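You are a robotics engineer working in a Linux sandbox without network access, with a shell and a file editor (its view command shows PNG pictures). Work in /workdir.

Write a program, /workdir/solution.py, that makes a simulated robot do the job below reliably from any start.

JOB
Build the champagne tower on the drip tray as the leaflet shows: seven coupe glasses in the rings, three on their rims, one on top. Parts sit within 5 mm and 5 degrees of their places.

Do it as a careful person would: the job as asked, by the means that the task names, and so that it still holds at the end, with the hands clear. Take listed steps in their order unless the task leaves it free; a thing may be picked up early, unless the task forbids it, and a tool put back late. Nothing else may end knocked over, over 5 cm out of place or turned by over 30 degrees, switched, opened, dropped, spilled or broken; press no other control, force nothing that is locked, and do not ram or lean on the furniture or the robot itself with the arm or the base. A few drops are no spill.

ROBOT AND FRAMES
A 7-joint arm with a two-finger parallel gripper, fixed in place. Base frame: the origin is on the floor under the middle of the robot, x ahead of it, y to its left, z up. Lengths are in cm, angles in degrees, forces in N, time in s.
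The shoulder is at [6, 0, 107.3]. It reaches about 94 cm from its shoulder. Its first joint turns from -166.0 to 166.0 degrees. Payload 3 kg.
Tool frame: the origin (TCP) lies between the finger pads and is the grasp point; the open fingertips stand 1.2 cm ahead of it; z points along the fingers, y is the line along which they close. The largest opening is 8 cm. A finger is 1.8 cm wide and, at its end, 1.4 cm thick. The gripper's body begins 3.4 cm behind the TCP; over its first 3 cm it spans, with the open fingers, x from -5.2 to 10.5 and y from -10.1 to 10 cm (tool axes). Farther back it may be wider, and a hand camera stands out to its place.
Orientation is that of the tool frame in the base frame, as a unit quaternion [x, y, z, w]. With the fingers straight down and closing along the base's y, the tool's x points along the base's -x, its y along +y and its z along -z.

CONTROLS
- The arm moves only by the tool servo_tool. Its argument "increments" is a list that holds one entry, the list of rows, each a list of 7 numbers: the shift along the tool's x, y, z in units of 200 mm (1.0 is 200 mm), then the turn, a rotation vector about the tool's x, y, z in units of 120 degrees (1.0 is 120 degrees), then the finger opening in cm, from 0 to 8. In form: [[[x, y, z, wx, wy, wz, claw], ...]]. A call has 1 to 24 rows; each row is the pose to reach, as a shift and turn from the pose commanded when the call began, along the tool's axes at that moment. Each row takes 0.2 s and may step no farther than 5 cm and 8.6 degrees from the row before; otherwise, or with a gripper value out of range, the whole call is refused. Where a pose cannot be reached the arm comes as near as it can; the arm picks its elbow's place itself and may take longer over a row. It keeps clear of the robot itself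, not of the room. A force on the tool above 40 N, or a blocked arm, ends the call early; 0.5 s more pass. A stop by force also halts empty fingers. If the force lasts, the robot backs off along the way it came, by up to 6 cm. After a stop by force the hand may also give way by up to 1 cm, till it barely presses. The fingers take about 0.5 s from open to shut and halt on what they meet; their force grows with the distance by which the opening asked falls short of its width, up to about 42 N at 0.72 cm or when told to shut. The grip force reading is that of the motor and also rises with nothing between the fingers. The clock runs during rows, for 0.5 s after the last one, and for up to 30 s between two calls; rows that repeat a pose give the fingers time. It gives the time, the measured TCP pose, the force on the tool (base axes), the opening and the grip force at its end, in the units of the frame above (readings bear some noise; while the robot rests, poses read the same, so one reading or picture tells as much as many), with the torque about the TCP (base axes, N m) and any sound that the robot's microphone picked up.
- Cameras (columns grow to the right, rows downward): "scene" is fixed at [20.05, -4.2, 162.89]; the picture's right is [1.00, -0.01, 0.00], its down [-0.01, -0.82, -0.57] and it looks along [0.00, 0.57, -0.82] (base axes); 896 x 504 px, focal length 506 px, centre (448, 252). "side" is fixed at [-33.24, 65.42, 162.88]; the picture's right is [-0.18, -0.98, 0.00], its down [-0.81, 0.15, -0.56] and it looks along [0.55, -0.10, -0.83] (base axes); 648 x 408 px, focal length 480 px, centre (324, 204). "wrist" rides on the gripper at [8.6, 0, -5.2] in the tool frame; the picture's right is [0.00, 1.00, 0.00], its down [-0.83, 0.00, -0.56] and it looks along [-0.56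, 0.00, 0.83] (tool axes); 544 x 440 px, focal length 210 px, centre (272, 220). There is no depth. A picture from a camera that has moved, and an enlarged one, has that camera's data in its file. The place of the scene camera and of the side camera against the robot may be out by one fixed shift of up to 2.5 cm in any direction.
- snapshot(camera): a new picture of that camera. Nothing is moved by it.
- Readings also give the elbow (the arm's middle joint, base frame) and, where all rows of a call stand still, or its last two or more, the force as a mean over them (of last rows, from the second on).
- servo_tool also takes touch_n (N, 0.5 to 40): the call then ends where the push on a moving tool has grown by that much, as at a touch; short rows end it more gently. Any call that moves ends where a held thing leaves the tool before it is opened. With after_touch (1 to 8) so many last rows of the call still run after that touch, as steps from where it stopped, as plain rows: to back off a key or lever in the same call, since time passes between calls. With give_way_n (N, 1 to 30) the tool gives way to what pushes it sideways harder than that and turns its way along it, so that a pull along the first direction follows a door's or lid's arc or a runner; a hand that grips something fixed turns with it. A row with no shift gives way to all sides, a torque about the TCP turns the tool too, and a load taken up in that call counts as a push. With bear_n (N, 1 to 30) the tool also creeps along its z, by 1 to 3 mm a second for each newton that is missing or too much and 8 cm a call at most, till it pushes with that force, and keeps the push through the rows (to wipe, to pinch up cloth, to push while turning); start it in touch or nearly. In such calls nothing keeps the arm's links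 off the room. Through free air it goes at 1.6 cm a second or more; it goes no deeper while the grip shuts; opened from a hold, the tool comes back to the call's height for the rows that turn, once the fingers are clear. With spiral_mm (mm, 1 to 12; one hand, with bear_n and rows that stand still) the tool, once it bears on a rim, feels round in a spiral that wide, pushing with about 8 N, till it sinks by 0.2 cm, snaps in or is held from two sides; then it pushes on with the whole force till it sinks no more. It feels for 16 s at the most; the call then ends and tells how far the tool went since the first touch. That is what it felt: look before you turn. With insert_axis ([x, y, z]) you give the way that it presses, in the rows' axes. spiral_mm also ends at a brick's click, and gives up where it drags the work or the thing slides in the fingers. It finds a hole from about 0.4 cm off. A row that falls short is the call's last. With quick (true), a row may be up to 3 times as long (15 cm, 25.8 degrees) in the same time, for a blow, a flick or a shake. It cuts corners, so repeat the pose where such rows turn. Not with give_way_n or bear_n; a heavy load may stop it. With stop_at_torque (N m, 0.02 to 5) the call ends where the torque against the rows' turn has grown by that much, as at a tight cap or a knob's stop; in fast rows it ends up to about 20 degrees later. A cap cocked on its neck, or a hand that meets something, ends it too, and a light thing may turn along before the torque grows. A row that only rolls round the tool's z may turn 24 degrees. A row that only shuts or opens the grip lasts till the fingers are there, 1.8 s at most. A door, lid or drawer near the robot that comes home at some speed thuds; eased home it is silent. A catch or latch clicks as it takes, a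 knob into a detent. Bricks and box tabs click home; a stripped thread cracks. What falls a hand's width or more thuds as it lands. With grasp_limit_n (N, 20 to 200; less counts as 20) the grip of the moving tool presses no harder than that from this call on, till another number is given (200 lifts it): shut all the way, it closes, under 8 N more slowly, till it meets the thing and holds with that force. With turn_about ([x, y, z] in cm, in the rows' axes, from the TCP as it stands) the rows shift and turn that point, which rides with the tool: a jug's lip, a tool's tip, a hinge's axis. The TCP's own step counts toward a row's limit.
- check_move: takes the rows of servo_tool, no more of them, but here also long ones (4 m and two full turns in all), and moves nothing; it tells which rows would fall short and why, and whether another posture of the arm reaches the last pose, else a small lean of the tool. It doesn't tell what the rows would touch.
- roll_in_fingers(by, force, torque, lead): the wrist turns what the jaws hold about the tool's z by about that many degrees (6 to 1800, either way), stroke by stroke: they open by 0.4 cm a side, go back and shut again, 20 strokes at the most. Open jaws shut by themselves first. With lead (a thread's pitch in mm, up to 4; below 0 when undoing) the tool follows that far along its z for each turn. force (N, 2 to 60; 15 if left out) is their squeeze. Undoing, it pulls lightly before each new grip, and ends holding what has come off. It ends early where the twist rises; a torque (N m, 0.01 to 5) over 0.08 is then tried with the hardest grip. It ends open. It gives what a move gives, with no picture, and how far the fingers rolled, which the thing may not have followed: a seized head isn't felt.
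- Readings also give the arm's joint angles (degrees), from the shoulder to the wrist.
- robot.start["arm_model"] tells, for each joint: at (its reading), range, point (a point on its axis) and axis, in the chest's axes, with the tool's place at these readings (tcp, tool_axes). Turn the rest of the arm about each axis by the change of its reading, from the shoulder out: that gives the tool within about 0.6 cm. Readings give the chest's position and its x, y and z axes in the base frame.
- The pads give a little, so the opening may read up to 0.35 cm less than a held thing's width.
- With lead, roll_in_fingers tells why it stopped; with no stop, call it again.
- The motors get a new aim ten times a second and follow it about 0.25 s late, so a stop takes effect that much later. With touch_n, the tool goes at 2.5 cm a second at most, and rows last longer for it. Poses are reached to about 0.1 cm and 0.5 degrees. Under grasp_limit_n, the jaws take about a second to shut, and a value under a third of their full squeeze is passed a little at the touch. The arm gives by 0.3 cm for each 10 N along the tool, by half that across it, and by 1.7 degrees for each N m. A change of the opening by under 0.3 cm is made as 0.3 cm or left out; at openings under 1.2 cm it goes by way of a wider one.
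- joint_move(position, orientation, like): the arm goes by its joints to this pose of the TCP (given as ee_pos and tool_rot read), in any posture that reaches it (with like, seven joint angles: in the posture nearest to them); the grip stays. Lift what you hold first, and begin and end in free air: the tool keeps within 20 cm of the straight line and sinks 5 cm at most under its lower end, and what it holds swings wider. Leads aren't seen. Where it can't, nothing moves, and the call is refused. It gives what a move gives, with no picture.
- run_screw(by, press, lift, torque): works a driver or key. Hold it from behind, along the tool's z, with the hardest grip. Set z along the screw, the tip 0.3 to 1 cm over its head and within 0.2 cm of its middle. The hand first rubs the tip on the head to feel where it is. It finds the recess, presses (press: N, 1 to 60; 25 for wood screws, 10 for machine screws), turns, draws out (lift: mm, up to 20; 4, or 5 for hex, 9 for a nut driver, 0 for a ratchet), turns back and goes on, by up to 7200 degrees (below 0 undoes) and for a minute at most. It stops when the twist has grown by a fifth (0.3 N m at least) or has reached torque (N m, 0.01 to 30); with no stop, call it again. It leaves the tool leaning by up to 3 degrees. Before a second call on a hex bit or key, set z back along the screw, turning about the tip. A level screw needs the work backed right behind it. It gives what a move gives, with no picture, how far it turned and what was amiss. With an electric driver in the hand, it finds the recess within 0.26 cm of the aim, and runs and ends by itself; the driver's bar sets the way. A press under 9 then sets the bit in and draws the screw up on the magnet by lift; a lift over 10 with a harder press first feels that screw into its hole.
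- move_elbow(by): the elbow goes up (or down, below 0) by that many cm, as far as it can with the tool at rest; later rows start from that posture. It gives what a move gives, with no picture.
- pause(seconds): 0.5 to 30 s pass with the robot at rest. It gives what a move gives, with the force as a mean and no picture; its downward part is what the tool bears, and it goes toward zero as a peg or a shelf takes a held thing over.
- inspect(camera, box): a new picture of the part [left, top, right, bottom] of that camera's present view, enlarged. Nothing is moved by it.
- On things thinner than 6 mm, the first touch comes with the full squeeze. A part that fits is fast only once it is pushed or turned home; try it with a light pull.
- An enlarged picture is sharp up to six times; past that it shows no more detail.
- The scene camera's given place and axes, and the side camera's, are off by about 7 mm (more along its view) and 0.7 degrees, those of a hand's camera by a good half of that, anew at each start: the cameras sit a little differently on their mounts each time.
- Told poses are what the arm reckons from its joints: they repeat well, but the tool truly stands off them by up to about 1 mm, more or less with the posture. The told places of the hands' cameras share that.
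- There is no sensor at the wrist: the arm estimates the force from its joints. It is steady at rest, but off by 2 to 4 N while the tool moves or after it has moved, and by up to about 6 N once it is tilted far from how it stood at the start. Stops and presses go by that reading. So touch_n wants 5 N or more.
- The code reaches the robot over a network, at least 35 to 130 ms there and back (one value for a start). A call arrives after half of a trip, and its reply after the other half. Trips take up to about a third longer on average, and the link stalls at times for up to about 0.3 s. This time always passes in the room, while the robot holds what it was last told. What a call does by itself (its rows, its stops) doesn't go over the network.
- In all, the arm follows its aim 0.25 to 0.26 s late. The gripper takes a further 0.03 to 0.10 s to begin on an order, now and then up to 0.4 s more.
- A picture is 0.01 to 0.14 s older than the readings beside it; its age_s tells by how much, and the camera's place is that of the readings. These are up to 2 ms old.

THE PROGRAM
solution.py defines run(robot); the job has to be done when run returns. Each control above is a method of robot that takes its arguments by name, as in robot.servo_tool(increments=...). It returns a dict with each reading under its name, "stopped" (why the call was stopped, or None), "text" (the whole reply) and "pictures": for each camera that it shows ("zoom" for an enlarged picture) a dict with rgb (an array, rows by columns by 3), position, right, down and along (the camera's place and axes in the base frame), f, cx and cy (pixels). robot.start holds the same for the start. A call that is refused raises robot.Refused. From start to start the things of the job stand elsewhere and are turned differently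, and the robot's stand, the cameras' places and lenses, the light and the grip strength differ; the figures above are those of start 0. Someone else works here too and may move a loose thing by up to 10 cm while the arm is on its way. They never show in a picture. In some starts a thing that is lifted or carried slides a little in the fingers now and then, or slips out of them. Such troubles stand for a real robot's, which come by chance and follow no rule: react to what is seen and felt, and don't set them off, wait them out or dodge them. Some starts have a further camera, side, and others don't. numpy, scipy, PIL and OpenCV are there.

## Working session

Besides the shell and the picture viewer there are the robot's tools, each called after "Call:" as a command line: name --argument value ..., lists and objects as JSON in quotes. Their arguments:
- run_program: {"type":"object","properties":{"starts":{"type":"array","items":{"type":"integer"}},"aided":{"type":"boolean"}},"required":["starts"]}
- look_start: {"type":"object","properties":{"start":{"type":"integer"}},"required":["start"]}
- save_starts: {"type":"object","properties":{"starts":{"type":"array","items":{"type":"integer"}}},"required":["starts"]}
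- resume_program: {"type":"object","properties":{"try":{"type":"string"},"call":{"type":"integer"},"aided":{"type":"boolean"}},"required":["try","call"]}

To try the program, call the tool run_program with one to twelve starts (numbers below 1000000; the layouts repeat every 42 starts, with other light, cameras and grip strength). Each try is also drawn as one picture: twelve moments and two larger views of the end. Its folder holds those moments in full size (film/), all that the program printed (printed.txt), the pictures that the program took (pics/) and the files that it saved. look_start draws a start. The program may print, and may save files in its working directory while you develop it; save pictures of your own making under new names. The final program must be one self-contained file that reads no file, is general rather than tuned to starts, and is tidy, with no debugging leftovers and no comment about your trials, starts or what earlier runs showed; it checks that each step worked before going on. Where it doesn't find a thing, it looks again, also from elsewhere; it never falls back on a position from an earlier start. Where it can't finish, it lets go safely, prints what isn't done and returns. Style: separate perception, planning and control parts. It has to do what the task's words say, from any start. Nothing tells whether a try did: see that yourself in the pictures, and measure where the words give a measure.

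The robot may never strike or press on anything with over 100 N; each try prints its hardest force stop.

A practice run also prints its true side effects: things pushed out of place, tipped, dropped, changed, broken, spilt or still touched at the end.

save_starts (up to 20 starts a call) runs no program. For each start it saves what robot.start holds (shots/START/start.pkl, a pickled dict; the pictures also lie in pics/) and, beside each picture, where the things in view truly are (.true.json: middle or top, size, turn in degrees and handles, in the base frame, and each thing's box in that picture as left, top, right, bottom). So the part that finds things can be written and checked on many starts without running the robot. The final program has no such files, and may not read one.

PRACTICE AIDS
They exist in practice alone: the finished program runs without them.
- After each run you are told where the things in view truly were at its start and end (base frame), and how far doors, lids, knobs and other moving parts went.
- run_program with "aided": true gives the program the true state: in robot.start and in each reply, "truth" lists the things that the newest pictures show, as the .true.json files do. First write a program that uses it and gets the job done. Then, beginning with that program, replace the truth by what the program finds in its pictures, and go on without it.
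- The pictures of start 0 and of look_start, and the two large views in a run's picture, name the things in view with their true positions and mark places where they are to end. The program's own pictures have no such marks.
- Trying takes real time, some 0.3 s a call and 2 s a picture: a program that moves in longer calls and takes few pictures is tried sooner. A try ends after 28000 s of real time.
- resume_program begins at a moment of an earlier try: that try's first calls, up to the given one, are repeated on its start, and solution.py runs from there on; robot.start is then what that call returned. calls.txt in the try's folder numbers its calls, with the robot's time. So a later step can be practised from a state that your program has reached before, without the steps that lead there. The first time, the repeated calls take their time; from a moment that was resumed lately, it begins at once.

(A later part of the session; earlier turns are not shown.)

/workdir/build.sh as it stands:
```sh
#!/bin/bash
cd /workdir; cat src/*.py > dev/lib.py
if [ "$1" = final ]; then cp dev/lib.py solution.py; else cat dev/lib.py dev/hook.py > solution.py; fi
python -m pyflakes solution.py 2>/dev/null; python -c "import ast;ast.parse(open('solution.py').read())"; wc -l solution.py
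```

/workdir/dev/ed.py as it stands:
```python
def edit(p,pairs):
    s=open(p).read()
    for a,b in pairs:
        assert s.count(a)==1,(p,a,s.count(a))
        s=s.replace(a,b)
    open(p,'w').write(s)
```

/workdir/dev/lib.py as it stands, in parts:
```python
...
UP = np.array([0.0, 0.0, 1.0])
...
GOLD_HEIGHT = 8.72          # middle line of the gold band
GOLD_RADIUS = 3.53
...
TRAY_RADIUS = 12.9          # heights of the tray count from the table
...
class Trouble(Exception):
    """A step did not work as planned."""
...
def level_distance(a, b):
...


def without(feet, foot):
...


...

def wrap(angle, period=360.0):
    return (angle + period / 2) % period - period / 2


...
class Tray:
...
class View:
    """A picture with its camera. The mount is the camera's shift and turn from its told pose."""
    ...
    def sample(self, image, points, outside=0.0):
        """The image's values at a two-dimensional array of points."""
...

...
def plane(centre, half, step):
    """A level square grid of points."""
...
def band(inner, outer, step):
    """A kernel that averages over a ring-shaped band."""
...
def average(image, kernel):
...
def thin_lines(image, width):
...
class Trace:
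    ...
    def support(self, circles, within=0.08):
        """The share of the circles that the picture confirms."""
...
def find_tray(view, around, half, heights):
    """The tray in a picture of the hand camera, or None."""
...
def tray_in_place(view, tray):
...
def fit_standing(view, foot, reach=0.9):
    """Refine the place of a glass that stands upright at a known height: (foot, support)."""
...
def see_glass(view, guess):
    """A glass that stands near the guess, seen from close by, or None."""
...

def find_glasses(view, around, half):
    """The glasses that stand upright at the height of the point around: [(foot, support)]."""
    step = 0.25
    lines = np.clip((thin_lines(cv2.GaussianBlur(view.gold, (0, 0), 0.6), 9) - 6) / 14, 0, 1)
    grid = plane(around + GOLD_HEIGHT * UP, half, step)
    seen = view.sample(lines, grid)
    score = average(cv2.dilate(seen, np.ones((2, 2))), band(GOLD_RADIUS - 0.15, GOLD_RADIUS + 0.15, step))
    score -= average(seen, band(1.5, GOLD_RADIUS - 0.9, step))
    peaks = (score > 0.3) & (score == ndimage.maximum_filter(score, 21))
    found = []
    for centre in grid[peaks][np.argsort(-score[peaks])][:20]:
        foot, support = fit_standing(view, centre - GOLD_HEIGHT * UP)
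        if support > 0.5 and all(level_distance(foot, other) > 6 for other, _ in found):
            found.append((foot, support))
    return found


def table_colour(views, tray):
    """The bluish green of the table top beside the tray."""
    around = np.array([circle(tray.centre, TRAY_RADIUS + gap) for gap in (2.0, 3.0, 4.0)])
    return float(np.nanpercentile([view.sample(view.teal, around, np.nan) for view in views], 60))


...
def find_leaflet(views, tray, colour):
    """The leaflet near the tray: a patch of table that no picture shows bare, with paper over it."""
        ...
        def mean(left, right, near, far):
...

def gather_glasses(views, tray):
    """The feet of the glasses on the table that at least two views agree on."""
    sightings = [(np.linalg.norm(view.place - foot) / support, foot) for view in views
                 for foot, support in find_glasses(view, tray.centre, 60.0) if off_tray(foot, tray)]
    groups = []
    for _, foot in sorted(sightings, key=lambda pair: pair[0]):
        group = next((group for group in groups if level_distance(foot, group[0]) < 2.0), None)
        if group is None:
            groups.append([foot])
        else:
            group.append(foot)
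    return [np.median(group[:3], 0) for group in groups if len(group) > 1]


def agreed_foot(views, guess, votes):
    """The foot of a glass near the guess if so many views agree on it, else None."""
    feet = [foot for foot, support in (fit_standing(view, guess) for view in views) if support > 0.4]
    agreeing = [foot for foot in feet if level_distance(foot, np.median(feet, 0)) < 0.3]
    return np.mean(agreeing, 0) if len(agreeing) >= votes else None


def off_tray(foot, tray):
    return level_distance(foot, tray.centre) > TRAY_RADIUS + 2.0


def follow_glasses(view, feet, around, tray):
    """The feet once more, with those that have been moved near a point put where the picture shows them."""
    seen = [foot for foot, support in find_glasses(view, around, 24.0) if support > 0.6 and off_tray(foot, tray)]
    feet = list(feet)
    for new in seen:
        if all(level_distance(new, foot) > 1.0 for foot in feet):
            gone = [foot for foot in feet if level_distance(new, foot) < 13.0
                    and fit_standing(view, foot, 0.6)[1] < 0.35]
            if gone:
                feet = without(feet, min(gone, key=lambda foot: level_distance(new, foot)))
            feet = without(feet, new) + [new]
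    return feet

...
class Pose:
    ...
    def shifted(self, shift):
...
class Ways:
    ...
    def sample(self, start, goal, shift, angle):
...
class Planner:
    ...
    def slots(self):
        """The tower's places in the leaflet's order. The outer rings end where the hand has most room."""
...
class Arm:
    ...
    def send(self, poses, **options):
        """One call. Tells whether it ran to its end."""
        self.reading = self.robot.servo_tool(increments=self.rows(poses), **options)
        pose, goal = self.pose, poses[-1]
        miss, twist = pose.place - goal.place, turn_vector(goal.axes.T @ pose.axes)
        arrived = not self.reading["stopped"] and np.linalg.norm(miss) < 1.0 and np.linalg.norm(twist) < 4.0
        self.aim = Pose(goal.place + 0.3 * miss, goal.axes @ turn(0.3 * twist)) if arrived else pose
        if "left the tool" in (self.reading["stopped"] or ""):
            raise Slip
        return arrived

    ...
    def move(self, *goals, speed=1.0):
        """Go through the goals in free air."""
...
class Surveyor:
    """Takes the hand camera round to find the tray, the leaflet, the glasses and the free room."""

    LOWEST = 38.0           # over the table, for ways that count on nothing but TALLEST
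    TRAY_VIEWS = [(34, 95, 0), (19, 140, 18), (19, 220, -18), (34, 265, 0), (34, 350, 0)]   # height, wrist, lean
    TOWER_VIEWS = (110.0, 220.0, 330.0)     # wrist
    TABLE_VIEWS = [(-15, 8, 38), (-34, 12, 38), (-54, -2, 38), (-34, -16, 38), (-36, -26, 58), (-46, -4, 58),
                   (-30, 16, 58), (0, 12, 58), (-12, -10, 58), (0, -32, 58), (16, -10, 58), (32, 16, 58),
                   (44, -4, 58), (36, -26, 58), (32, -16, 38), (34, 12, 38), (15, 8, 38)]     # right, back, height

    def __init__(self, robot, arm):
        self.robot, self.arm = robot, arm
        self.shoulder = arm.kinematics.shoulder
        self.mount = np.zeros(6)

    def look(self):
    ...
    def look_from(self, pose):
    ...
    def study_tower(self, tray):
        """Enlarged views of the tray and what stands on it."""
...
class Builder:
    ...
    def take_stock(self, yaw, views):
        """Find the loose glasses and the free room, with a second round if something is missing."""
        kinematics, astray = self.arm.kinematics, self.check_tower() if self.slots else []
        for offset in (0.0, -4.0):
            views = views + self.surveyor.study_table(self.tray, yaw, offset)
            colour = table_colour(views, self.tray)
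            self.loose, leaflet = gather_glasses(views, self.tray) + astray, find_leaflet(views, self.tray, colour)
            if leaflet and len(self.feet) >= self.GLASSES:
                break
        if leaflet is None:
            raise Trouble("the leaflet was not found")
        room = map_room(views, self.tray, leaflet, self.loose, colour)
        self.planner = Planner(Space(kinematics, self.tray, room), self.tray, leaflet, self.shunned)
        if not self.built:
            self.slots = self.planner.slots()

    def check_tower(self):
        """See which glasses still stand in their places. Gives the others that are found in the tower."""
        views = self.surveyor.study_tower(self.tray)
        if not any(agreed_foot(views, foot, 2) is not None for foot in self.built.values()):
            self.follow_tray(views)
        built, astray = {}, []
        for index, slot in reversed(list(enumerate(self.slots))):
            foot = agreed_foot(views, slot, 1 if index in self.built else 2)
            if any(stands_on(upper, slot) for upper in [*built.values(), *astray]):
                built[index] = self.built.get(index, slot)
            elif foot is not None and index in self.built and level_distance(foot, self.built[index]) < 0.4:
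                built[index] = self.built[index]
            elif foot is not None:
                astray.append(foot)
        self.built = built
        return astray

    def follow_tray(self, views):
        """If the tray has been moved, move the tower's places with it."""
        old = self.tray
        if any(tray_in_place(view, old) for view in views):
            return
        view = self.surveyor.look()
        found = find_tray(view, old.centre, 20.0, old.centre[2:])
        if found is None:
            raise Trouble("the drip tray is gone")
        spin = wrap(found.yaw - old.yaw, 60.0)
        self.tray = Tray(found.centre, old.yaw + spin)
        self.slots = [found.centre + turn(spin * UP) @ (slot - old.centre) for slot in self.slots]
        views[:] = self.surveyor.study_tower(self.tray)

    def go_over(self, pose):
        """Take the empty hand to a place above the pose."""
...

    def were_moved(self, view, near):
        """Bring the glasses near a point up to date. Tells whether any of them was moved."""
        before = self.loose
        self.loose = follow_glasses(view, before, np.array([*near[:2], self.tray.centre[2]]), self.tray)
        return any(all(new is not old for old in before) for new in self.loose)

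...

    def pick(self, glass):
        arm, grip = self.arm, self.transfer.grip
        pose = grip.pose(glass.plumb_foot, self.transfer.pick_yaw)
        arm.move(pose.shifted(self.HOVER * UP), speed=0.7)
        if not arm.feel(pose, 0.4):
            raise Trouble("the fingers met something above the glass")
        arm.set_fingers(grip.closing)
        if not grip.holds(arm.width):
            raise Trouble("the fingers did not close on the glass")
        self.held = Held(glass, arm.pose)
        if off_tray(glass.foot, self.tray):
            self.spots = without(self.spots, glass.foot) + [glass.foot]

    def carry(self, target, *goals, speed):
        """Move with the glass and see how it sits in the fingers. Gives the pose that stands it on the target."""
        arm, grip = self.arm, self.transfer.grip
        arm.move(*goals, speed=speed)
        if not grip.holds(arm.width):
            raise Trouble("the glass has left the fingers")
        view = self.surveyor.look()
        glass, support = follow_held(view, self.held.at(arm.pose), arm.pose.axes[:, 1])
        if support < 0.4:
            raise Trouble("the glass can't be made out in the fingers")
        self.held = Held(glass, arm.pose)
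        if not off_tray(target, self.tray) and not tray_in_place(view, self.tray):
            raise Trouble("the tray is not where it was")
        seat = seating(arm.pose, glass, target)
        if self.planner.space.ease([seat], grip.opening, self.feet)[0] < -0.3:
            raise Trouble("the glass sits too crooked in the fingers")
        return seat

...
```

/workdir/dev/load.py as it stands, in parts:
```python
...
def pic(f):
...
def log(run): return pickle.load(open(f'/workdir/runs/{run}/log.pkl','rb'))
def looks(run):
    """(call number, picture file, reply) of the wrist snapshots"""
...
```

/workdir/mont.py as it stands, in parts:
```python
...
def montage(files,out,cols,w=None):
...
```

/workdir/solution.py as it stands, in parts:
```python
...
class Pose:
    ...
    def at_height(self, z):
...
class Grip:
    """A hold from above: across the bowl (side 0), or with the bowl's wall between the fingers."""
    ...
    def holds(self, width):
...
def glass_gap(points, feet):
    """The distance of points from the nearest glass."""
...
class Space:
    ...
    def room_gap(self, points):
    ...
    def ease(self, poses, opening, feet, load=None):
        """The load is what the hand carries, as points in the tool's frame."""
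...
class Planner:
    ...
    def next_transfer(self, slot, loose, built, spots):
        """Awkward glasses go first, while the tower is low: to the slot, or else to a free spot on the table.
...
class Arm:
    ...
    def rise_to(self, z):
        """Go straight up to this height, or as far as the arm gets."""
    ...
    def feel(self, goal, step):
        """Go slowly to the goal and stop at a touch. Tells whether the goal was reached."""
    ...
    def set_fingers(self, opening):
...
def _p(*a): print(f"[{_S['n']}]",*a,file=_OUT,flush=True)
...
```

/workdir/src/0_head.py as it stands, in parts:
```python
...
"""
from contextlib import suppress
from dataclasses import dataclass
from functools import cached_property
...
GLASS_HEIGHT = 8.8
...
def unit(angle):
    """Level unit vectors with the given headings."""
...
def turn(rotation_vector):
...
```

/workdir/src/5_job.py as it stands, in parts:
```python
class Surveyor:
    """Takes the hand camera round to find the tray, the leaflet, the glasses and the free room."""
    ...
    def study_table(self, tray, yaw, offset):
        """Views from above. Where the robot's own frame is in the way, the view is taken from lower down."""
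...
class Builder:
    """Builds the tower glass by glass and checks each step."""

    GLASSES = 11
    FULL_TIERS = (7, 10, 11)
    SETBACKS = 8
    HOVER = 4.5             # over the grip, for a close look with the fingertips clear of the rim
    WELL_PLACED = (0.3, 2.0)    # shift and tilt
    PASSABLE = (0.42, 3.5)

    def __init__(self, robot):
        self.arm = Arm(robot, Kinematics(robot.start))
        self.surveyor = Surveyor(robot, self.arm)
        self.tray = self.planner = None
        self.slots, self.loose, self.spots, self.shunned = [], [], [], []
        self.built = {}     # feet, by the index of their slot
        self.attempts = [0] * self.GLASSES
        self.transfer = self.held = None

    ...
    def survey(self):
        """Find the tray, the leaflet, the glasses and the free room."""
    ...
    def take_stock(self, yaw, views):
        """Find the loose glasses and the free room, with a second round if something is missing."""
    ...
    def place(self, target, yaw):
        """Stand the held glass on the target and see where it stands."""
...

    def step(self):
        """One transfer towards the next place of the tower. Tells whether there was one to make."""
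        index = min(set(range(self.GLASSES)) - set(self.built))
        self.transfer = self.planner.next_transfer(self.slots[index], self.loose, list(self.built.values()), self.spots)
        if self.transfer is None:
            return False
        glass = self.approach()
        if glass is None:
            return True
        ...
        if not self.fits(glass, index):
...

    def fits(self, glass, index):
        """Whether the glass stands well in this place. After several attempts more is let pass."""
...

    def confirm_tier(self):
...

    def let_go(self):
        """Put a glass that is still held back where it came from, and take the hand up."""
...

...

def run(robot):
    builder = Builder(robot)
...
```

View /workdir/v/a.png

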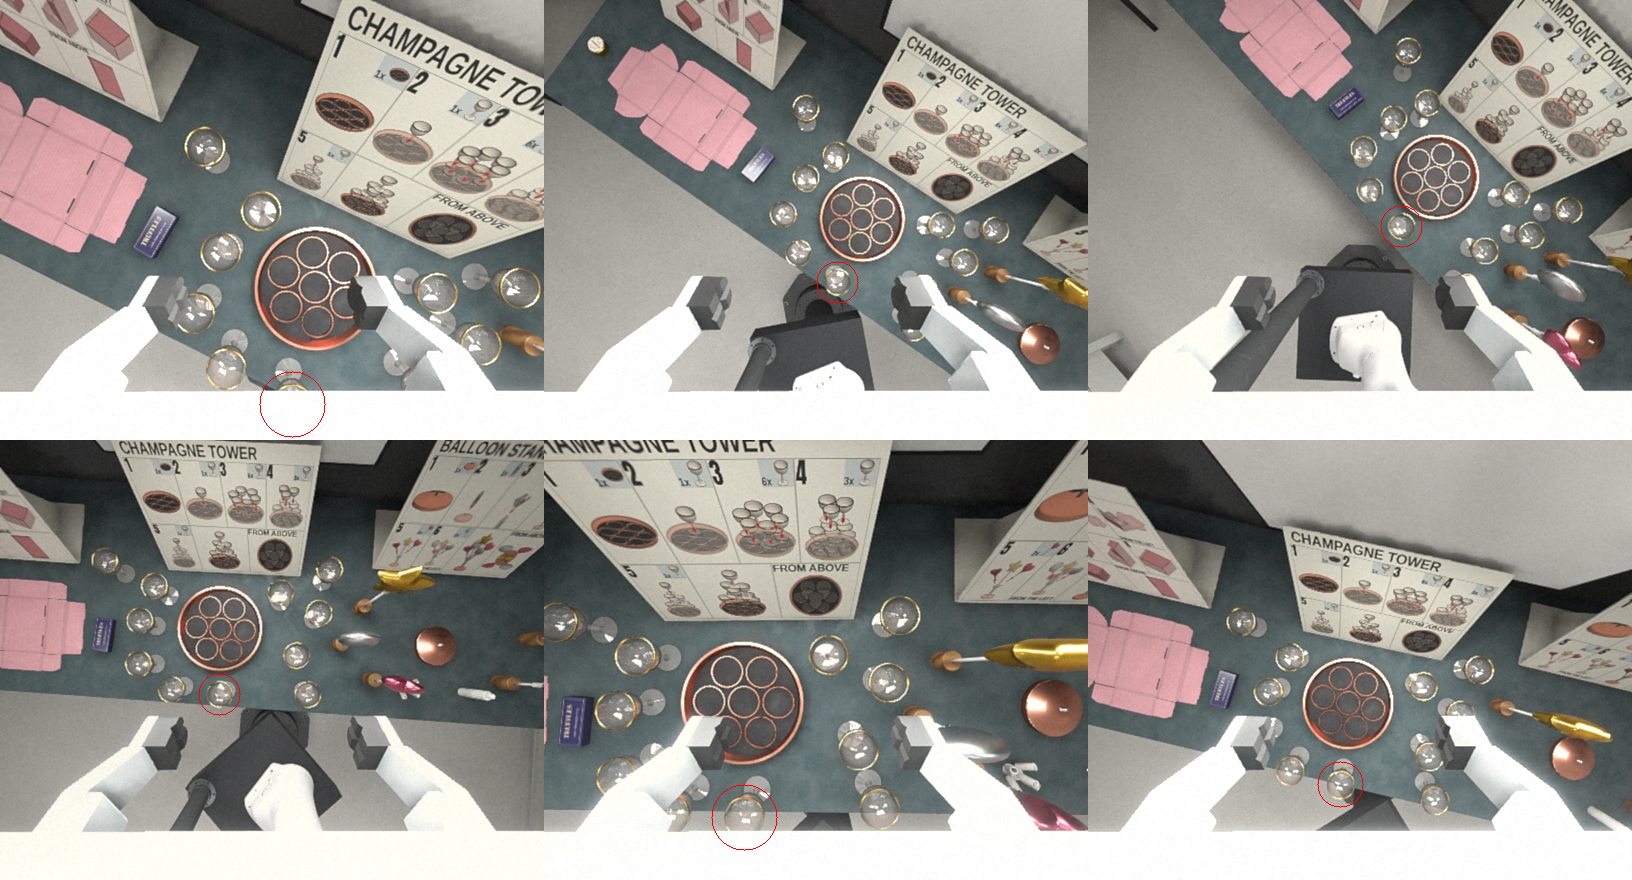

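```bash
cd /workdir && cat > dev/t_pool.py <<'E'
import sys; sys.path.insert(0,'/workdir/dev')
from load import *
from lib import *
import json
np.set_printoptions(precision=2,suppress=True,linewidth=250)
def ring_score(view,grid,step):
    lines=np.clip((thin_lines(cv2.GaussianBlur(view.gold,(0,0),0.6),9)-6)/14,0,1)
    seen=view.sample(lines,grid)
    return average(cv2.dilate(seen,np.ones((2,2))),band(GOLD_RADIUS-.15,GOLD_RADIUS+.15,step))-average(seen,band(1.5,GOLD_RADIUS-.9,step))
for run in sys.argv[1:]:
    L=log(run); S=L['survey']; tray=Tray(*S['tray'])
    T=np.array(S['loose'])
    LK=[(n,f) for n,f,r in looks(run) if n<=S['n']]
    V=[View(pic(f),S['mount']) for n,f in LK][6:]
    grid=plane(tray.centre+GOLD_HEIGHT*UP,60.,.25)
    M=np.array([ring_score(v,grid,.25) for v in V])
    out=[]
    for k in (3,5):
        P=np.sort(M,0)[-k:].mean(0)
        pk=(P==ndimage.maximum_filter(P,21))&(P>0.1)&off_tray(grid,tray)
        C=grid[pk]; s=P[pk]; d=np.min([level_distance(C,t) for t in T],0)
        out.append('k%d true %d min %.2f false %s'%(k,(d<1).sum(),s[d<1].min(),np.sort(s[d>=1])[::-1][:3]))
    # fit support, sorted, at true and false peaks
    sup=lambda c:np.sort([fit_standing(v,c-GOLD_HEIGHT*UP,0.6)[1] for v in V])[::-1][:3].mean()
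    o=np.argsort(-s)[:18]
    print(run,len(V),' | '.join(out),'| sup true %.2f false %.2f'%(min(sup(C[i]) for i in o if d[i]<1),max([sup(C[i]) for i in o if d[i]>=1],default=0)))
E
python dev/t_pool.py 014_start3 014_start6 014_start9 014_start15 014_start24 014_start27 014_start32 014_start37 013_start0 013_start4 012_start20 2>&1 | cut -c1-200
```

```text
014_start3 17 k3 true 11 min 0.60 false [0.29 0.28 0.27] | k5 true 11 min 0.53 false [0.26 0.26 0.26] | sup true 0.47 false 0.08
014_start6 17 k3 true 11 min 0.59 false [0.28 0.28 0.26] | k5 true 11 min 0.56 false [0.25 0.24 0.24] | sup true 0.62 false 0.09
014_start9 17 k3 true 11 min 0.60 false [0.33 0.3  0.29] | k5 true 11 min 0.58 false [0.28 0.28 0.28] | sup true 0.41 false 0.11
014_start15 17 k3 true 11 min 0.65 false [0.32 0.31 0.27] | k5 true 11 min 0.58 false [0.31 0.26 0.25] | sup true 0.61 false 0.15
014_start24 17 k3 true 11 min 0.68 false [0.29 0.29 0.28] | k5 true 11 min 0.62 false [0.26 0.25 0.23] | sup true 0.56 false 0.05
014_start27 17 k3 true 11 min 0.72 false [0.3  0.29 0.29] | k5 true 11 min 0.65 false [0.27 0.26 0.26] | sup true 0.68 false 0.15
014_start32 17 k3 true 11 min 0.64 false [0.29 0.27 0.25] | k5 true 11 min 0.58 false [0.24 0.24 0.24] | sup true 0.62 false 0.11
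014_start37 17 k3 true 11 min 0.73 false [0.39 0.36 0.3 ] | k5 true 11 min 0.66 false [0.38 0.35 0.29] | sup true 0.69 false 0.16
013_start0 17 k3 true 11 min 0.76 false [0.35 0.32 0.3 ] | k5 true 11 min 0.73 false [0.34 0.28 0.28] | sup true 0.73 false 0.13
013_start4 17 k3 true 11 min 0.65 false [0.29 0.27 0.26] | k5 true 11 min 0.62 false [0.28 0.25 0.25] | sup true 0.60 false 0.18
012_start20 17 k3 true 11 min 0.61 false [0.31 0.3  0.29] | k5 true 11 min 0.59 false [0.29 0.28 0.27] | sup true 0.47 false 0.13
```

```bash
cd /workdir && python - <<'E'
import sys,re; sys.path.insert(0,'dev')
from ed import edit
s=open('src/1_perception.py').read()
def cut(a,b): 
    i=s.index(a); j=s.index(b,i) if b else len(s); return s[i:j]
edit('src/1_perception.py',[
(cut('def find_glasses(','def table_colour('),'''def spot_glasses(views, tray, around, half, least):
    """Rough feet of glasses on the table, from the gold rims in the views that show each one best."""
    step, scores = 0.25, []
    grid = plane(np.array([*around[:2], tray.centre[2]]), half, step)
    rim, inside = band(GOLD_RADIUS - 0.15, GOLD_RADIUS + 0.15, step), band(1.5, GOLD_RADIUS - 0.9, step)
    for view in views:
        lines = np.clip((thin_lines(cv2.GaussianBlur(view.gold, (0, 0), 0.6), 9) - 6) / 14, 0, 1)
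        seen = view.sample(lines, grid + GOLD_HEIGHT * UP)
        scores.append(average(cv2.dilate(seen, np.ones((2, 2))), rim) - average(seen, inside))
    score = np.sort(scores, 0)[-3:].mean(0)
    peaks = (score > least) & (score == ndimage.maximum_filter(score, 21)) & off_tray(grid, tray)
    return grid[peaks][np.argsort(-score[peaks])][:20]


def find_glasses(views, tray, around, half, support):
    """The feet of the upright glasses on the table whose rims the best views confirm with this support."""
    feet = []
    for guess in spot_glasses(views, tray, around, half, 0.4):
        fits = sorted((fit_standing(view, guess, 0.6) for view in views), key=lambda fit: -fit[1])[:3]
        if np.mean([fit[1] for fit in fits]) > support and all(level_distance(guess, foot) > 6 for foot in feet):
            feet.append(np.median([fit[0] for fit in fits], 0))
    return feet


'''),
(cut('def gather_glasses(','def agreed_foot('),''),
(cut('def follow_glasses(',None),'''def follow_glasses(view, feet, foot, tray):
    """The feet once more, after a look at one of them. Glasses near it that have been moved get their new places."""
    moved = [seen for seen in find_glasses([view], tray, foot, 24.0, 0.55)
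             if all(level_distance(seen, other) > 1.0 for other in feet)]
    if moved and fit_standing(view, foot, 0.6)[1] < 0.35:
        feet = without(feet, foot)
    for seen in moved:
        feet = without(feet, seen) + [seen]
    return feet
'''),
('''def off_tray(foot, tray):
    return level_distance(foot, tray.centre) > TRAY_RADIUS + 2.0


''',''),
])
edit('src/0_head.py',[('''def wrap(angle''','''def off_tray(foot, tray):
    return level_distance(foot, tray.centre) > TRAY_RADIUS + 2.0


def wrap(angle''')])
s=open('src/5_job.py').read()
edit('src/5_job.py',[
("self.loose, leaflet = gather_glasses(views, self.tray) + astray, find_leaflet(views, self.tray, colour)",
 "self.loose = find_glasses(views, self.tray, self.tray.centre, 60.0, 0.28) + astray\n            leaflet = find_leaflet(views, self.tray, colour)"),
("(-30, 16, 58), (0, 12, 58), (-12, -10, 58), (0, -32, 58), (16, -10, 58), (32, 16, 58),","(-30, 16, 58), (0, 12, 58), (-12, -10, 58), (0, -32, 58), (16, -10, 58), (32, 16, 58),"),
(cut('    def were_moved(','    def pick('),'''    def were_moved(self, view, foot):
        """Bring a glass and its neighbours up to date. Tells whether any of them was moved."""
        before, self.loose = self.loose, follow_glasses(view, self.loose, foot, self.tray)
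        return self.loose is not before

    def approach(self):
        """Bring the open hand over the glass. Gives the glass, or None if things have been moved."""
        arm, grip, foot = self.arm, self.transfer.grip, self.transfer.source
        pose = grip.pose(foot, self.transfer.pick_yaw)
        self.go_over(pose)
        if self.were_moved(self.surveyor.look(), foot):
            return None
        above, arm.opening = arm.aim, grip.opening
        arm.move(pose.shifted(self.HOVER * UP), speed=0.7)
        view = self.surveyor.look()
        if self.were_moved(view, foot):
            return None
        glass = see_glass(view, foot)
        if glass is None and not self.were_moved(self.surveyor.look_from(above), foot):
            raise Trouble("a glass is not where it was")
        return glass

'''),
('''            raise Trouble("the glass has left the fingers")''','''            raise Slip'''),
('''not tray_in_place(view, self.tray):
            raise Trouble("the tray is not where it was")''','''not self.tray_unmoved(view):
            raise Trouble("the tray is not where it was")'''),
('''    def follow_tray(self, views):
        """If the tray has been moved, move the tower's places with it."""
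        old = self.tray
        if any(tray_in_place(view, old) for view in views):
            return
        view = self.surveyor.look()
        found = find_tray(view, old.centre, 20.0, old.centre[2:])
''','''    def tray_unmoved(self, view):
        """Whether the view shows the tray's rings in their places, or the glasses that hide them."""
        fits = ((fit_standing(view, foot, 0.6), foot) for foot in self.built.values())
        return tray_in_place(view, self.tray) or any(
            support > 0.4 and level_distance(seen, foot) < 0.4 for (seen, support), foot in fits)

    def follow_tray(self):
        """Find a tray that has been moved, and move the tower's places with it."""
        old = self.tray
        found = find_tray(self.surveyor.look(), old.centre, 20.0, old.centre[2:])
'''),
('''        views[:] = self.surveyor.study_tower(self.tray)
''','''        self.built = {index: self.slots[index] for index in self.built}
'''),
('''        if not any(agreed_foot(views, foot, 2) is not None for foot in self.built.values()):
            self.follow_tray(views)
''','''        if not any(map(self.tray_unmoved, views)):
            self.follow_tray()
            views = self.surveyor.study_tower(self.tray)
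'''),
])
E
./build.sh && cat > dev/t_find.py <<'E'
import sys; sys.path.insert(0,'/workdir/dev')
from load import *
from lib import *
import time
for run in sys.argv[1:]:
    L=log(run); S=L['survey']; tray=Tray(*S['tray'])
    T=[]
    for n,name,k,r in L['log']:
        if n<=S['n']:
            for t in r.get('truth',[]):
                if t['name']=='coupe glass' and all(level_distance(np.array(t['centre']),o)>2 for o in T): T.append(np.array(t['centre']))
    V=[View(pic(f),S['mount']) for n,f,r in looks(run) if n<=S['n']]; out=[]
    for W in (V,V[6:]):
        t=time.process_time(); F=find_glasses(W,tray,tray.centre,60.,.28)
        out.append('%d err %.2f %.1fs'%(len(F),max(min(level_distance(f,t) for t in T) for f in F) if T else -1,time.process_time()-t))
    print(run,len(T),out)
E
python dev/t_find.py 014_start3 014_start6 014_start9 014_start15 014_start24 014_start27 014_start32 014_start37 013_start0 013_start4 012_start20; grep -n "gather_glasses\|find_glasses" -r src dev/hook.py
```

```text
1407 solution.py
014_start3 11 ['11 err 0.15 1.5s', '11 err 0.11 1.0s']
014_start6 11 ['11 err 0.24 1.4s', '11 err 0.25 1.0s']
014_start9 11 ['11 err 0.09 1.5s', '11 err 0.08 1.1s']
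014_start15 11 ['11 err 0.21 1.5s', '11 err 0.21 1.0s']
014_start24 11 ['11 err 0.09 1.4s', '11 err 0.08 1.0s']
014_start27 11 ['11 err 0.22 1.5s', '11 err 0.25 1.1s']
014_start32 11 ['11 err 0.38 1.3s', '11 err 0.38 1.0s']
014_start37 11 ['11 err 0.21 1.5s', '11 err 0.23 1.2s']
013_start0 11 ['11 err 0.28 1.6s', '11 err 0.28 1.1s']
013_start4 11 ['11 err 0.16 1.5s', '11 err 0.14 1.1s']
012_start20 11 ['11 err 0.14 1.5s', '11 err 0.14 1.1s']
src/5_job.py:119:            self.loose = find_glasses(views, self.tray, self.tray.centre, 60.0, 0.28) + astray
src/1_perception.py:309:def find_glasses(views, tray, around, half, support):
src/1_perception.py:410:    moved = [seen for seen in find_glasses([view], tray, foot, 24.0, 0.55)
```

```bash
cd /workdir && python - <<'E'
import sys,re; sys.path.insert(0,'dev')
from ed import edit
s=open('src/5_job.py').read()
def cut(a,b): 
    i=s.index(a); j=s.index(b,i) if b else len(s); return s[i:j]
edit('src/5_job.py',[
('    SETBACKS = 8\n','    STEPS = 14              # for one place of the tower, at the most\n    SETBACKS = 5\n'),
(cut('    def step(self):','    def fits('),'''    def step(self, index):
        """One transfer towards this place of the tower."""
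        self.transfer = self.planner.next_transfer(self.slots[index], self.loose, list(self.built.values()), self.spots)
        if self.transfer is None:
            raise Trouble("no glass can be brought to the next place")
        glass = self.approach()
        if glass is None:
            return
        self.loose = without(self.loose, self.transfer.source)
        if not self.fits(glass, index):
            self.pick(glass)
            glass = self.place(self.transfer.target, self.transfer.place_yaw)
            self.attempts[index] += not off_tray(glass.foot, self.tray)
        self.transfer = None
        if self.fits(glass, index):
            self.built[index] = glass.plumb_foot
            self.confirm_tier()
        else:
            self.loose.append(glass.plumb_foot)

'''),
(cut('    def let_go(self):','def run('),'''    def shun_transfer(self):
        """Keep later plans away from the pose at which the present transfer failed."""
        if transfer := self.transfer:
            end = (transfer.target, transfer.place_yaw) if self.held else (transfer.source, transfer.pick_yaw)
            self.shunned.append(transfer.grip.pose(*end))

    @property
    def holding(self):
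        return self.held is not None and self.transfer.grip.holds(self.arm.width)

    def let_go(self):
        """Put a glass that is still held back where it came from, or else straight down, and take the hand up."""
        arm, transfer = self.arm, self.transfer
        if transfer is None:
            return
        with suppress(Trouble):
            if self.holding:
                self.place(transfer.source, transfer.pick_yaw)
        with suppress(Trouble):
            if self.holding:
                arm.feel(arm.aim.at_height(self.tray.centre[2] + GLASS_HEIGHT - 2.0), 0.3)
        self.held = self.transfer = None
        arm.set_fingers(max(arm.opening, transfer.grip.opening))
        with suppress(Trouble):
            arm.move(arm.aim.shifted(self.HOVER * UP), speed=0.3)
            arm.opening = 8.0
            arm.rise_to(self.tray.centre[2] + Surveyor.LOWEST)

    def build(self):
        self.survey()
        steps, setbacks = Counter(), Counter()
        while len(self.built) < self.GLASSES:
            index = min(set(range(self.GLASSES)) - set(self.built))
            steps[index] += 1
            if steps[index] > self.STEPS:
                raise Trouble("the glasses don't stay in their places")
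            try:
                self.step(index)
            except Trouble as trouble:
                setbacks[index] += 1
                if setbacks[index] > self.SETBACKS:
                    raise
                if not isinstance(trouble, Slip):
                    self.shun_transfer()
                self.let_go()
                print(f"Looking round again: {trouble}.")
                self.take_stock(self.planner.leaflet.yaw, [])
        self.arm.rise_to(self.tray.centre[2] + Surveyor.LOWEST + 6.0)


'''),
('        self.attempts = [0] * self.GLASSES\n','        self.attempts = Counter()\n'),
])
edit('src/0_head.py',[('from contextlib import suppress\n','from collections import Counter\nfrom contextlib import suppress\n')])
E
cat > dev/exp_tip.py <<'E'

# ======== experiment: lay a glass down on purpose ========
def _tip(b,pickn=0):
    P=b.planner; C=[]
    for f in b.loose:
        for yaw in np.arange(0,360,15.):
            d=-unit(yaw); land=f+8*d; others=without(b.feet,f); pivot=f+2.92*d
            room=min(P.space.room_gap(np.array([land+8*UP,land+4*d+8*UP])).min(), glass_gap(land+4*UP,others), glass_gap(land+3*d+4*UP,others), level_distance(land,b.tray.centre)-13)
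            if level_distance(land,b.tray.centre+0)>60 or (land+4*d-b.tray.centre)@unit(P.leaflet.yaw)<-19: continue
            p=Grip(0,-12).pose(f,yaw); poses=[]
            for a in (0,12,24,36,44):
                R=turn(a*np.cross(UP,d)); poses.append(Pose(pivot+0.1*UP*(a>0)+R@(p.place-pivot),R@p.axes))
            e=P.space.ease(poses,8.,others).min()
            if e>0.15: C.append((room,f,yaw,poses))
    C.sort(key=lambda c:-c[0]); room,f,yaw,poses=C[pickn]; _p('TIP',room,f,yaw)
    b.go_over(poses[0]); b.arm.move(poses[0].shifted(4.5*UP),speed=0.7); b.arm.move(poses[0],speed=0.3)
    b.arm.set_fingers(6.); 
    try: b.arm.move(*poses[1:],speed=0.4)
    except Trouble as e: _p(e)
    b.arm.set_fingers(8.)
    b.arm.move(b.arm.aim.shifted(8*UP),speed=0.3)
    b.surveyor.look()
    b.arm.rise_to(f[2]+38)
    b.surveyor.look()
    _p('AFTER',[t for t in _S['truth'] if 'glass' in t['name'] and t['tilt']>5])
def _exp(s):
    s.survey(); _tip(s)
    s.surveyor.study_table(s.tray,s.planner.leaflet.yaw,0.)
    _p('AFTER',[t for t in _S['truth'] if 'glass' in t['name'] and t['tilt']>5])
    raise Trouble('experiment only')
Builder.build=_exp
E
./build.sh && cat dev/exp_tip.py >> solution.py
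```

```text
1416 solution.py
```

Call:
run_program --starts '[9,27]' --aided true

```text
start 9: the program ran to its end; ended at 137 s after 133 calls; force stops 0; side effects: none; picture: runs/016_start9/film.png
truly, at the start (base frame, cm): drip tray middle [21.9, 52.3, 74.9], turned -45.0 degrees; coupe glass middle [10.4, 85.9, 78.4], turned -40.0 degrees; coupe glass middle [33.7, 30.5, 78.4], turned -37.0 degrees; coupe glass middle [-0.7, 57.9, 78.4], turned -139.0 degrees; coupe glass middle [28.9, 20.3, 78.4], turned -144.0 degrees; coupe glass middle [16.4, 71.4, 78.4], turned -45.0 degrees; coupe glass middle [41.9, 46.7, 78.4], turned -41.0 degrees; coupe glass middle [10.4, 36.4, 78.4], turned 123.0 degrees; coupe glass middle [56.5, 42.7, 78.4], turned -36.0 degrees; coupe glass middle [7.0, 66.7, 78.4], turned -135.0 degrees; coupe glass middle [46.3, 35.4, 78.4], turned -36.0 degrees; coupe glass middle [1.1, 46.3, 78.4], turned -48.0 degrees; round balloon middle [46.6, 24.1, 85.2], turned -43.0 degrees; star balloon middle [59.5, 28.4, 88.6], turned -50.0 degrees; heart balloon middle [46.9, 9.6, 84.5], turned -57.0 degrees; tower leaflet middle [43.6, 70.0, 87.3], turned -44.0 degrees
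truly, at the end (base frame, cm): drip tray middle [21.9, 52.3, 74.9], turned -45.0 degrees; coupe glass middle [10.4, 85.9, 78.4], turned -40.0 degrees; coupe glass middle [33.7, 30.5, 78.4], turned -37.0 degrees; coupe glass middle [-6.2, 60.9, 77.3], turned -121.0 degrees; coupe glass middle [28.9, 20.3, 78.4], turned -144.0 degrees; coupe glass middle [16.4, 71.4, 78.4], turned -45.0 degrees; coupe glass middle [41.9, 46.7, 78.4], turned -41.0 degrees; coupe glass middle [10.4, 36.4, 78.4], turned 123.0 degrees; coupe glass middle [56.5, 42.7, 78.4], turned -36.0 degrees; coupe glass middle [7.0, 66.7, 78.4], turned -135.0 degrees; coupe glass middle [46.3, 35.4, 78.4], turned -36.0 degrees; coupe glass middle [1.1, 46.3, 78.4], turned -48.0 degrees; round balloon middle [46.6, 24.1, 85.2], turned -43.0 degrees; star balloon middle [59.5, 28.4, 88.6], turned -50.0 degrees; tower leaflet middle [43.6, 70.0, 87.3], turned -44.0 degrees; heart balloon middle [46.9, 9.6, 84.5], turned -57.0 degrees
truly, parts that move: pink favor box inner wall turns from 90 (shut) to 0 (open) degrees: -0 at the start, -0 to -0 on the way, -0 at the end; pink favor box wall top turns from 90 (shut) to 0 (open) degrees: -0 at the start, -0 to -0 on the way, -0 at the end; pink favor box right front ear turns from 90 (shut) to 0 (open) degrees: -0 at the start, -0 to -0 on the way, -0 at the end; pink favor box front wall turns from 90 (shut) to 0 (open) degrees: -0 at the start, -0 to -0 on the way, -0 at the end; pink favor box left front ear turns from 90 (shut) to 0 (open) degrees: -0 at the start, -0 to -0 on the way, -0 at the end
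Not done: experiment only; 0 of 11 glasses stand in the tower.

start 27: the program ran to its end; ended at 144 s after 134 calls; force stops 0; side effects: none; picture: runs/016_start27/film.png
truly, at the start (base frame, cm): drip tray middle [52.3, -29.0, 74.9], turned -135.0 degrees; coupe glass middle [64.2, -14.5, 78.4], turned -137.0 degrees; coupe glass middle [36.7, -42.7, 78.4], turned -126.0 degrees; coupe glass middle [53.5, -2.3, 78.4], turned -140.0 degrees; coupe glass middle [29.7, -25.6, 78.4], turned -143.0 degrees; coupe glass middle [73.3, -22.2, 78.4], turned -152.0 degrees; coupe glass middle [46.7, -49.1, 78.4], turned -132.0 degrees; coupe glass middle [69.2, -6.9, 78.4], turned -137.0 degrees; coupe glass middle [25.8, -37.8, 78.4], turned -126.0 degrees; coupe glass middle [93.0, -19.3, 78.4], turned 28.0 degrees; coupe glass middle [47.8, -65.6, 78.4], turned -90.0 degrees; coupe glass middle [38.7, -15.4, 78.4], turned -1.0 degrees; truffle pack middle [75.0, 0.0, 74.9], turned -49.0 degrees
truly, at the end (base frame, cm): drip tray middle [52.3, -29.0, 74.9], turned -135.0 degrees; coupe glass middle [64.2, -14.5, 78.4], turned -137.0 degrees; coupe glass middle [29.7, -36.9, 77.2], turned -175.0 degrees; coupe glass middle [53.5, -2.3, 78.4], turned -140.0 degrees; coupe glass middle [29.7, -25.6, 78.4], turned -143.0 degrees; coupe glass middle [73.3, -22.2, 78.4], turned -152.0 degrees; coupe glass middle [46.7, -49.1, 78.4], turned -132.0 degrees; coupe glass middle [69.2, -6.9, 78.4], turned -137.0 degrees; coupe glass middle [25.7, -37.9, 78.4], turned -127.0 degrees; coupe glass middle [93.0, -19.3, 78.4], turned 28.0 degrees; coupe glass middle [47.8, -65.6, 78.4], turned -90.0 degrees; coupe glass middle [38.7, -15.4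, 78.4], turned -1.0 degrees; round balloon middle [24.1, -53.6, 85.2], turned -133.0 degrees; star balloon middle [28.4, -66.6, 88.6], turned -140.0 degrees; tower leaflet middle [73.1, -46.0, 87.3], turned -138.0 degrees; heart balloon middle [9.6, -54.0, 84.5], turned -147.0 degrees
truly, parts that move: pink favor box inner wall turns from 90 (shut) to 0 (open) degrees: -0 at the start, -0 to -0 on the way, -0 at the end; pink favor box right front ear turns from 90 (shut) to 0 (open) degrees: -0 at the start, -0 to -0 on the way, -0 at the end; pink favor box wall top turns from 90 (shut) to 0 (open) degrees: -0 at the start, -0 to -0 on the way, -0 at the end; pink favor box front wall turns from 90 (shut) to 0 (open) degrees: -0 at the start, -0 to -0 on the way, -0 at the end; pink favor box left front ear turns from 90 (shut) to 0 (open) degrees: -0 at the start, -0 to -0 on the way, -0 at the end
Not done: experiment only; 0 of 11 glasses stand in the tower.
```

```bash
cd /workdir && grep -h "TIP\|AFTER\|text\|stop" runs/016*/dev.txt | cut -c1-260; python - <<'E'
import sys; sys.path.insert(0,'dev'); sys.path.insert(0,'.')
from load import *
from mont import montage
ims=[]
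for run in ('016_start9','016_start27'):
    n0=log(run)['survey']['n']; F=[(n,f) for n,f,r in looks(run) if n>n0][:2]; print(F); ims+=[f for n,f in F]
montage(ims,'v/a.png',2,700)
E
```

```text
[68] TIP 3.542200846233932 [ 36.79 -42.56  74.02] 270.0
[79] AFTER [{'name': 'coupe glass', 'centre': [29.7, -36.9, 77.2], 'size': [7.3, 7.3, 8.8], 'yaw': -175.0, 'tilt': 86, 'foot_top_z': [72.4, 82.0]}]
[134] AFTER [{'name': 'coupe glass', 'centre': [29.7, -36.9, 77.2], 'size': [7.3, 7.3, 8.8], 'yaw': -175.0, 'tilt': 86, 'foot_top_z': [72.4, 82.0]}]
[68] TIP 7.5 [-0.71 57.86 74.02] 330.0
[79] AFTER [{'name': 'coupe glass', 'centre': [-6.2, 60.9, 77.3], 'size': [7.3, 7.3, 8.8], 'yaw': -121.0, 'tilt': 85, 'foot_top_z': [72.2, 82.3]}]
[133] AFTER [{'name': 'coupe glass', 'centre': [-6.2, 60.9, 77.3], 'size': [7.3, 7.3, 8.8], 'yaw': -121.0, 'tilt': 85, 'foot_top_z': [72.2, 82.3]}]
[(77, '/workdir/runs/016_start9/pics/090_wrist.png'), (79, '/workdir/runs/016_start9/pics/093_wrist.png')]
[(77, '/workdir/runs/016_start27/pics/091_wrist.png'), (79, '/workdir/runs/016_start27/pics/094_wrist.png')]
```

View /workdir/v/a.png

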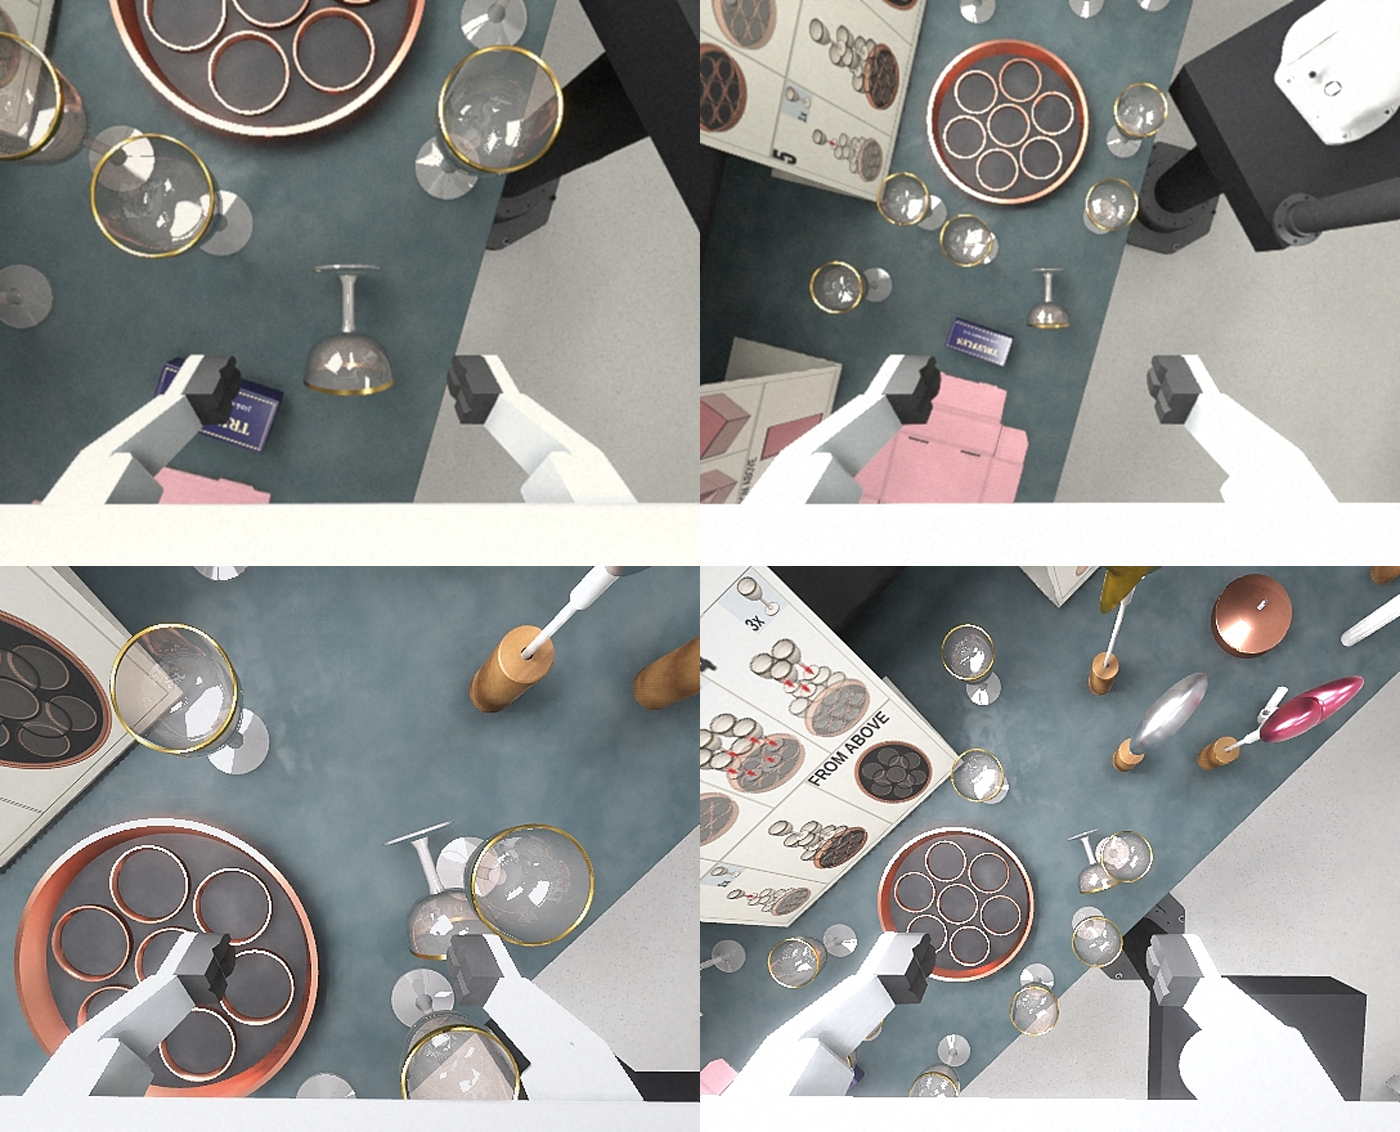

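```bash
cd /workdir && ./build.sh && cp -r src dev/src_017
```

```text
1416 solution.py
```

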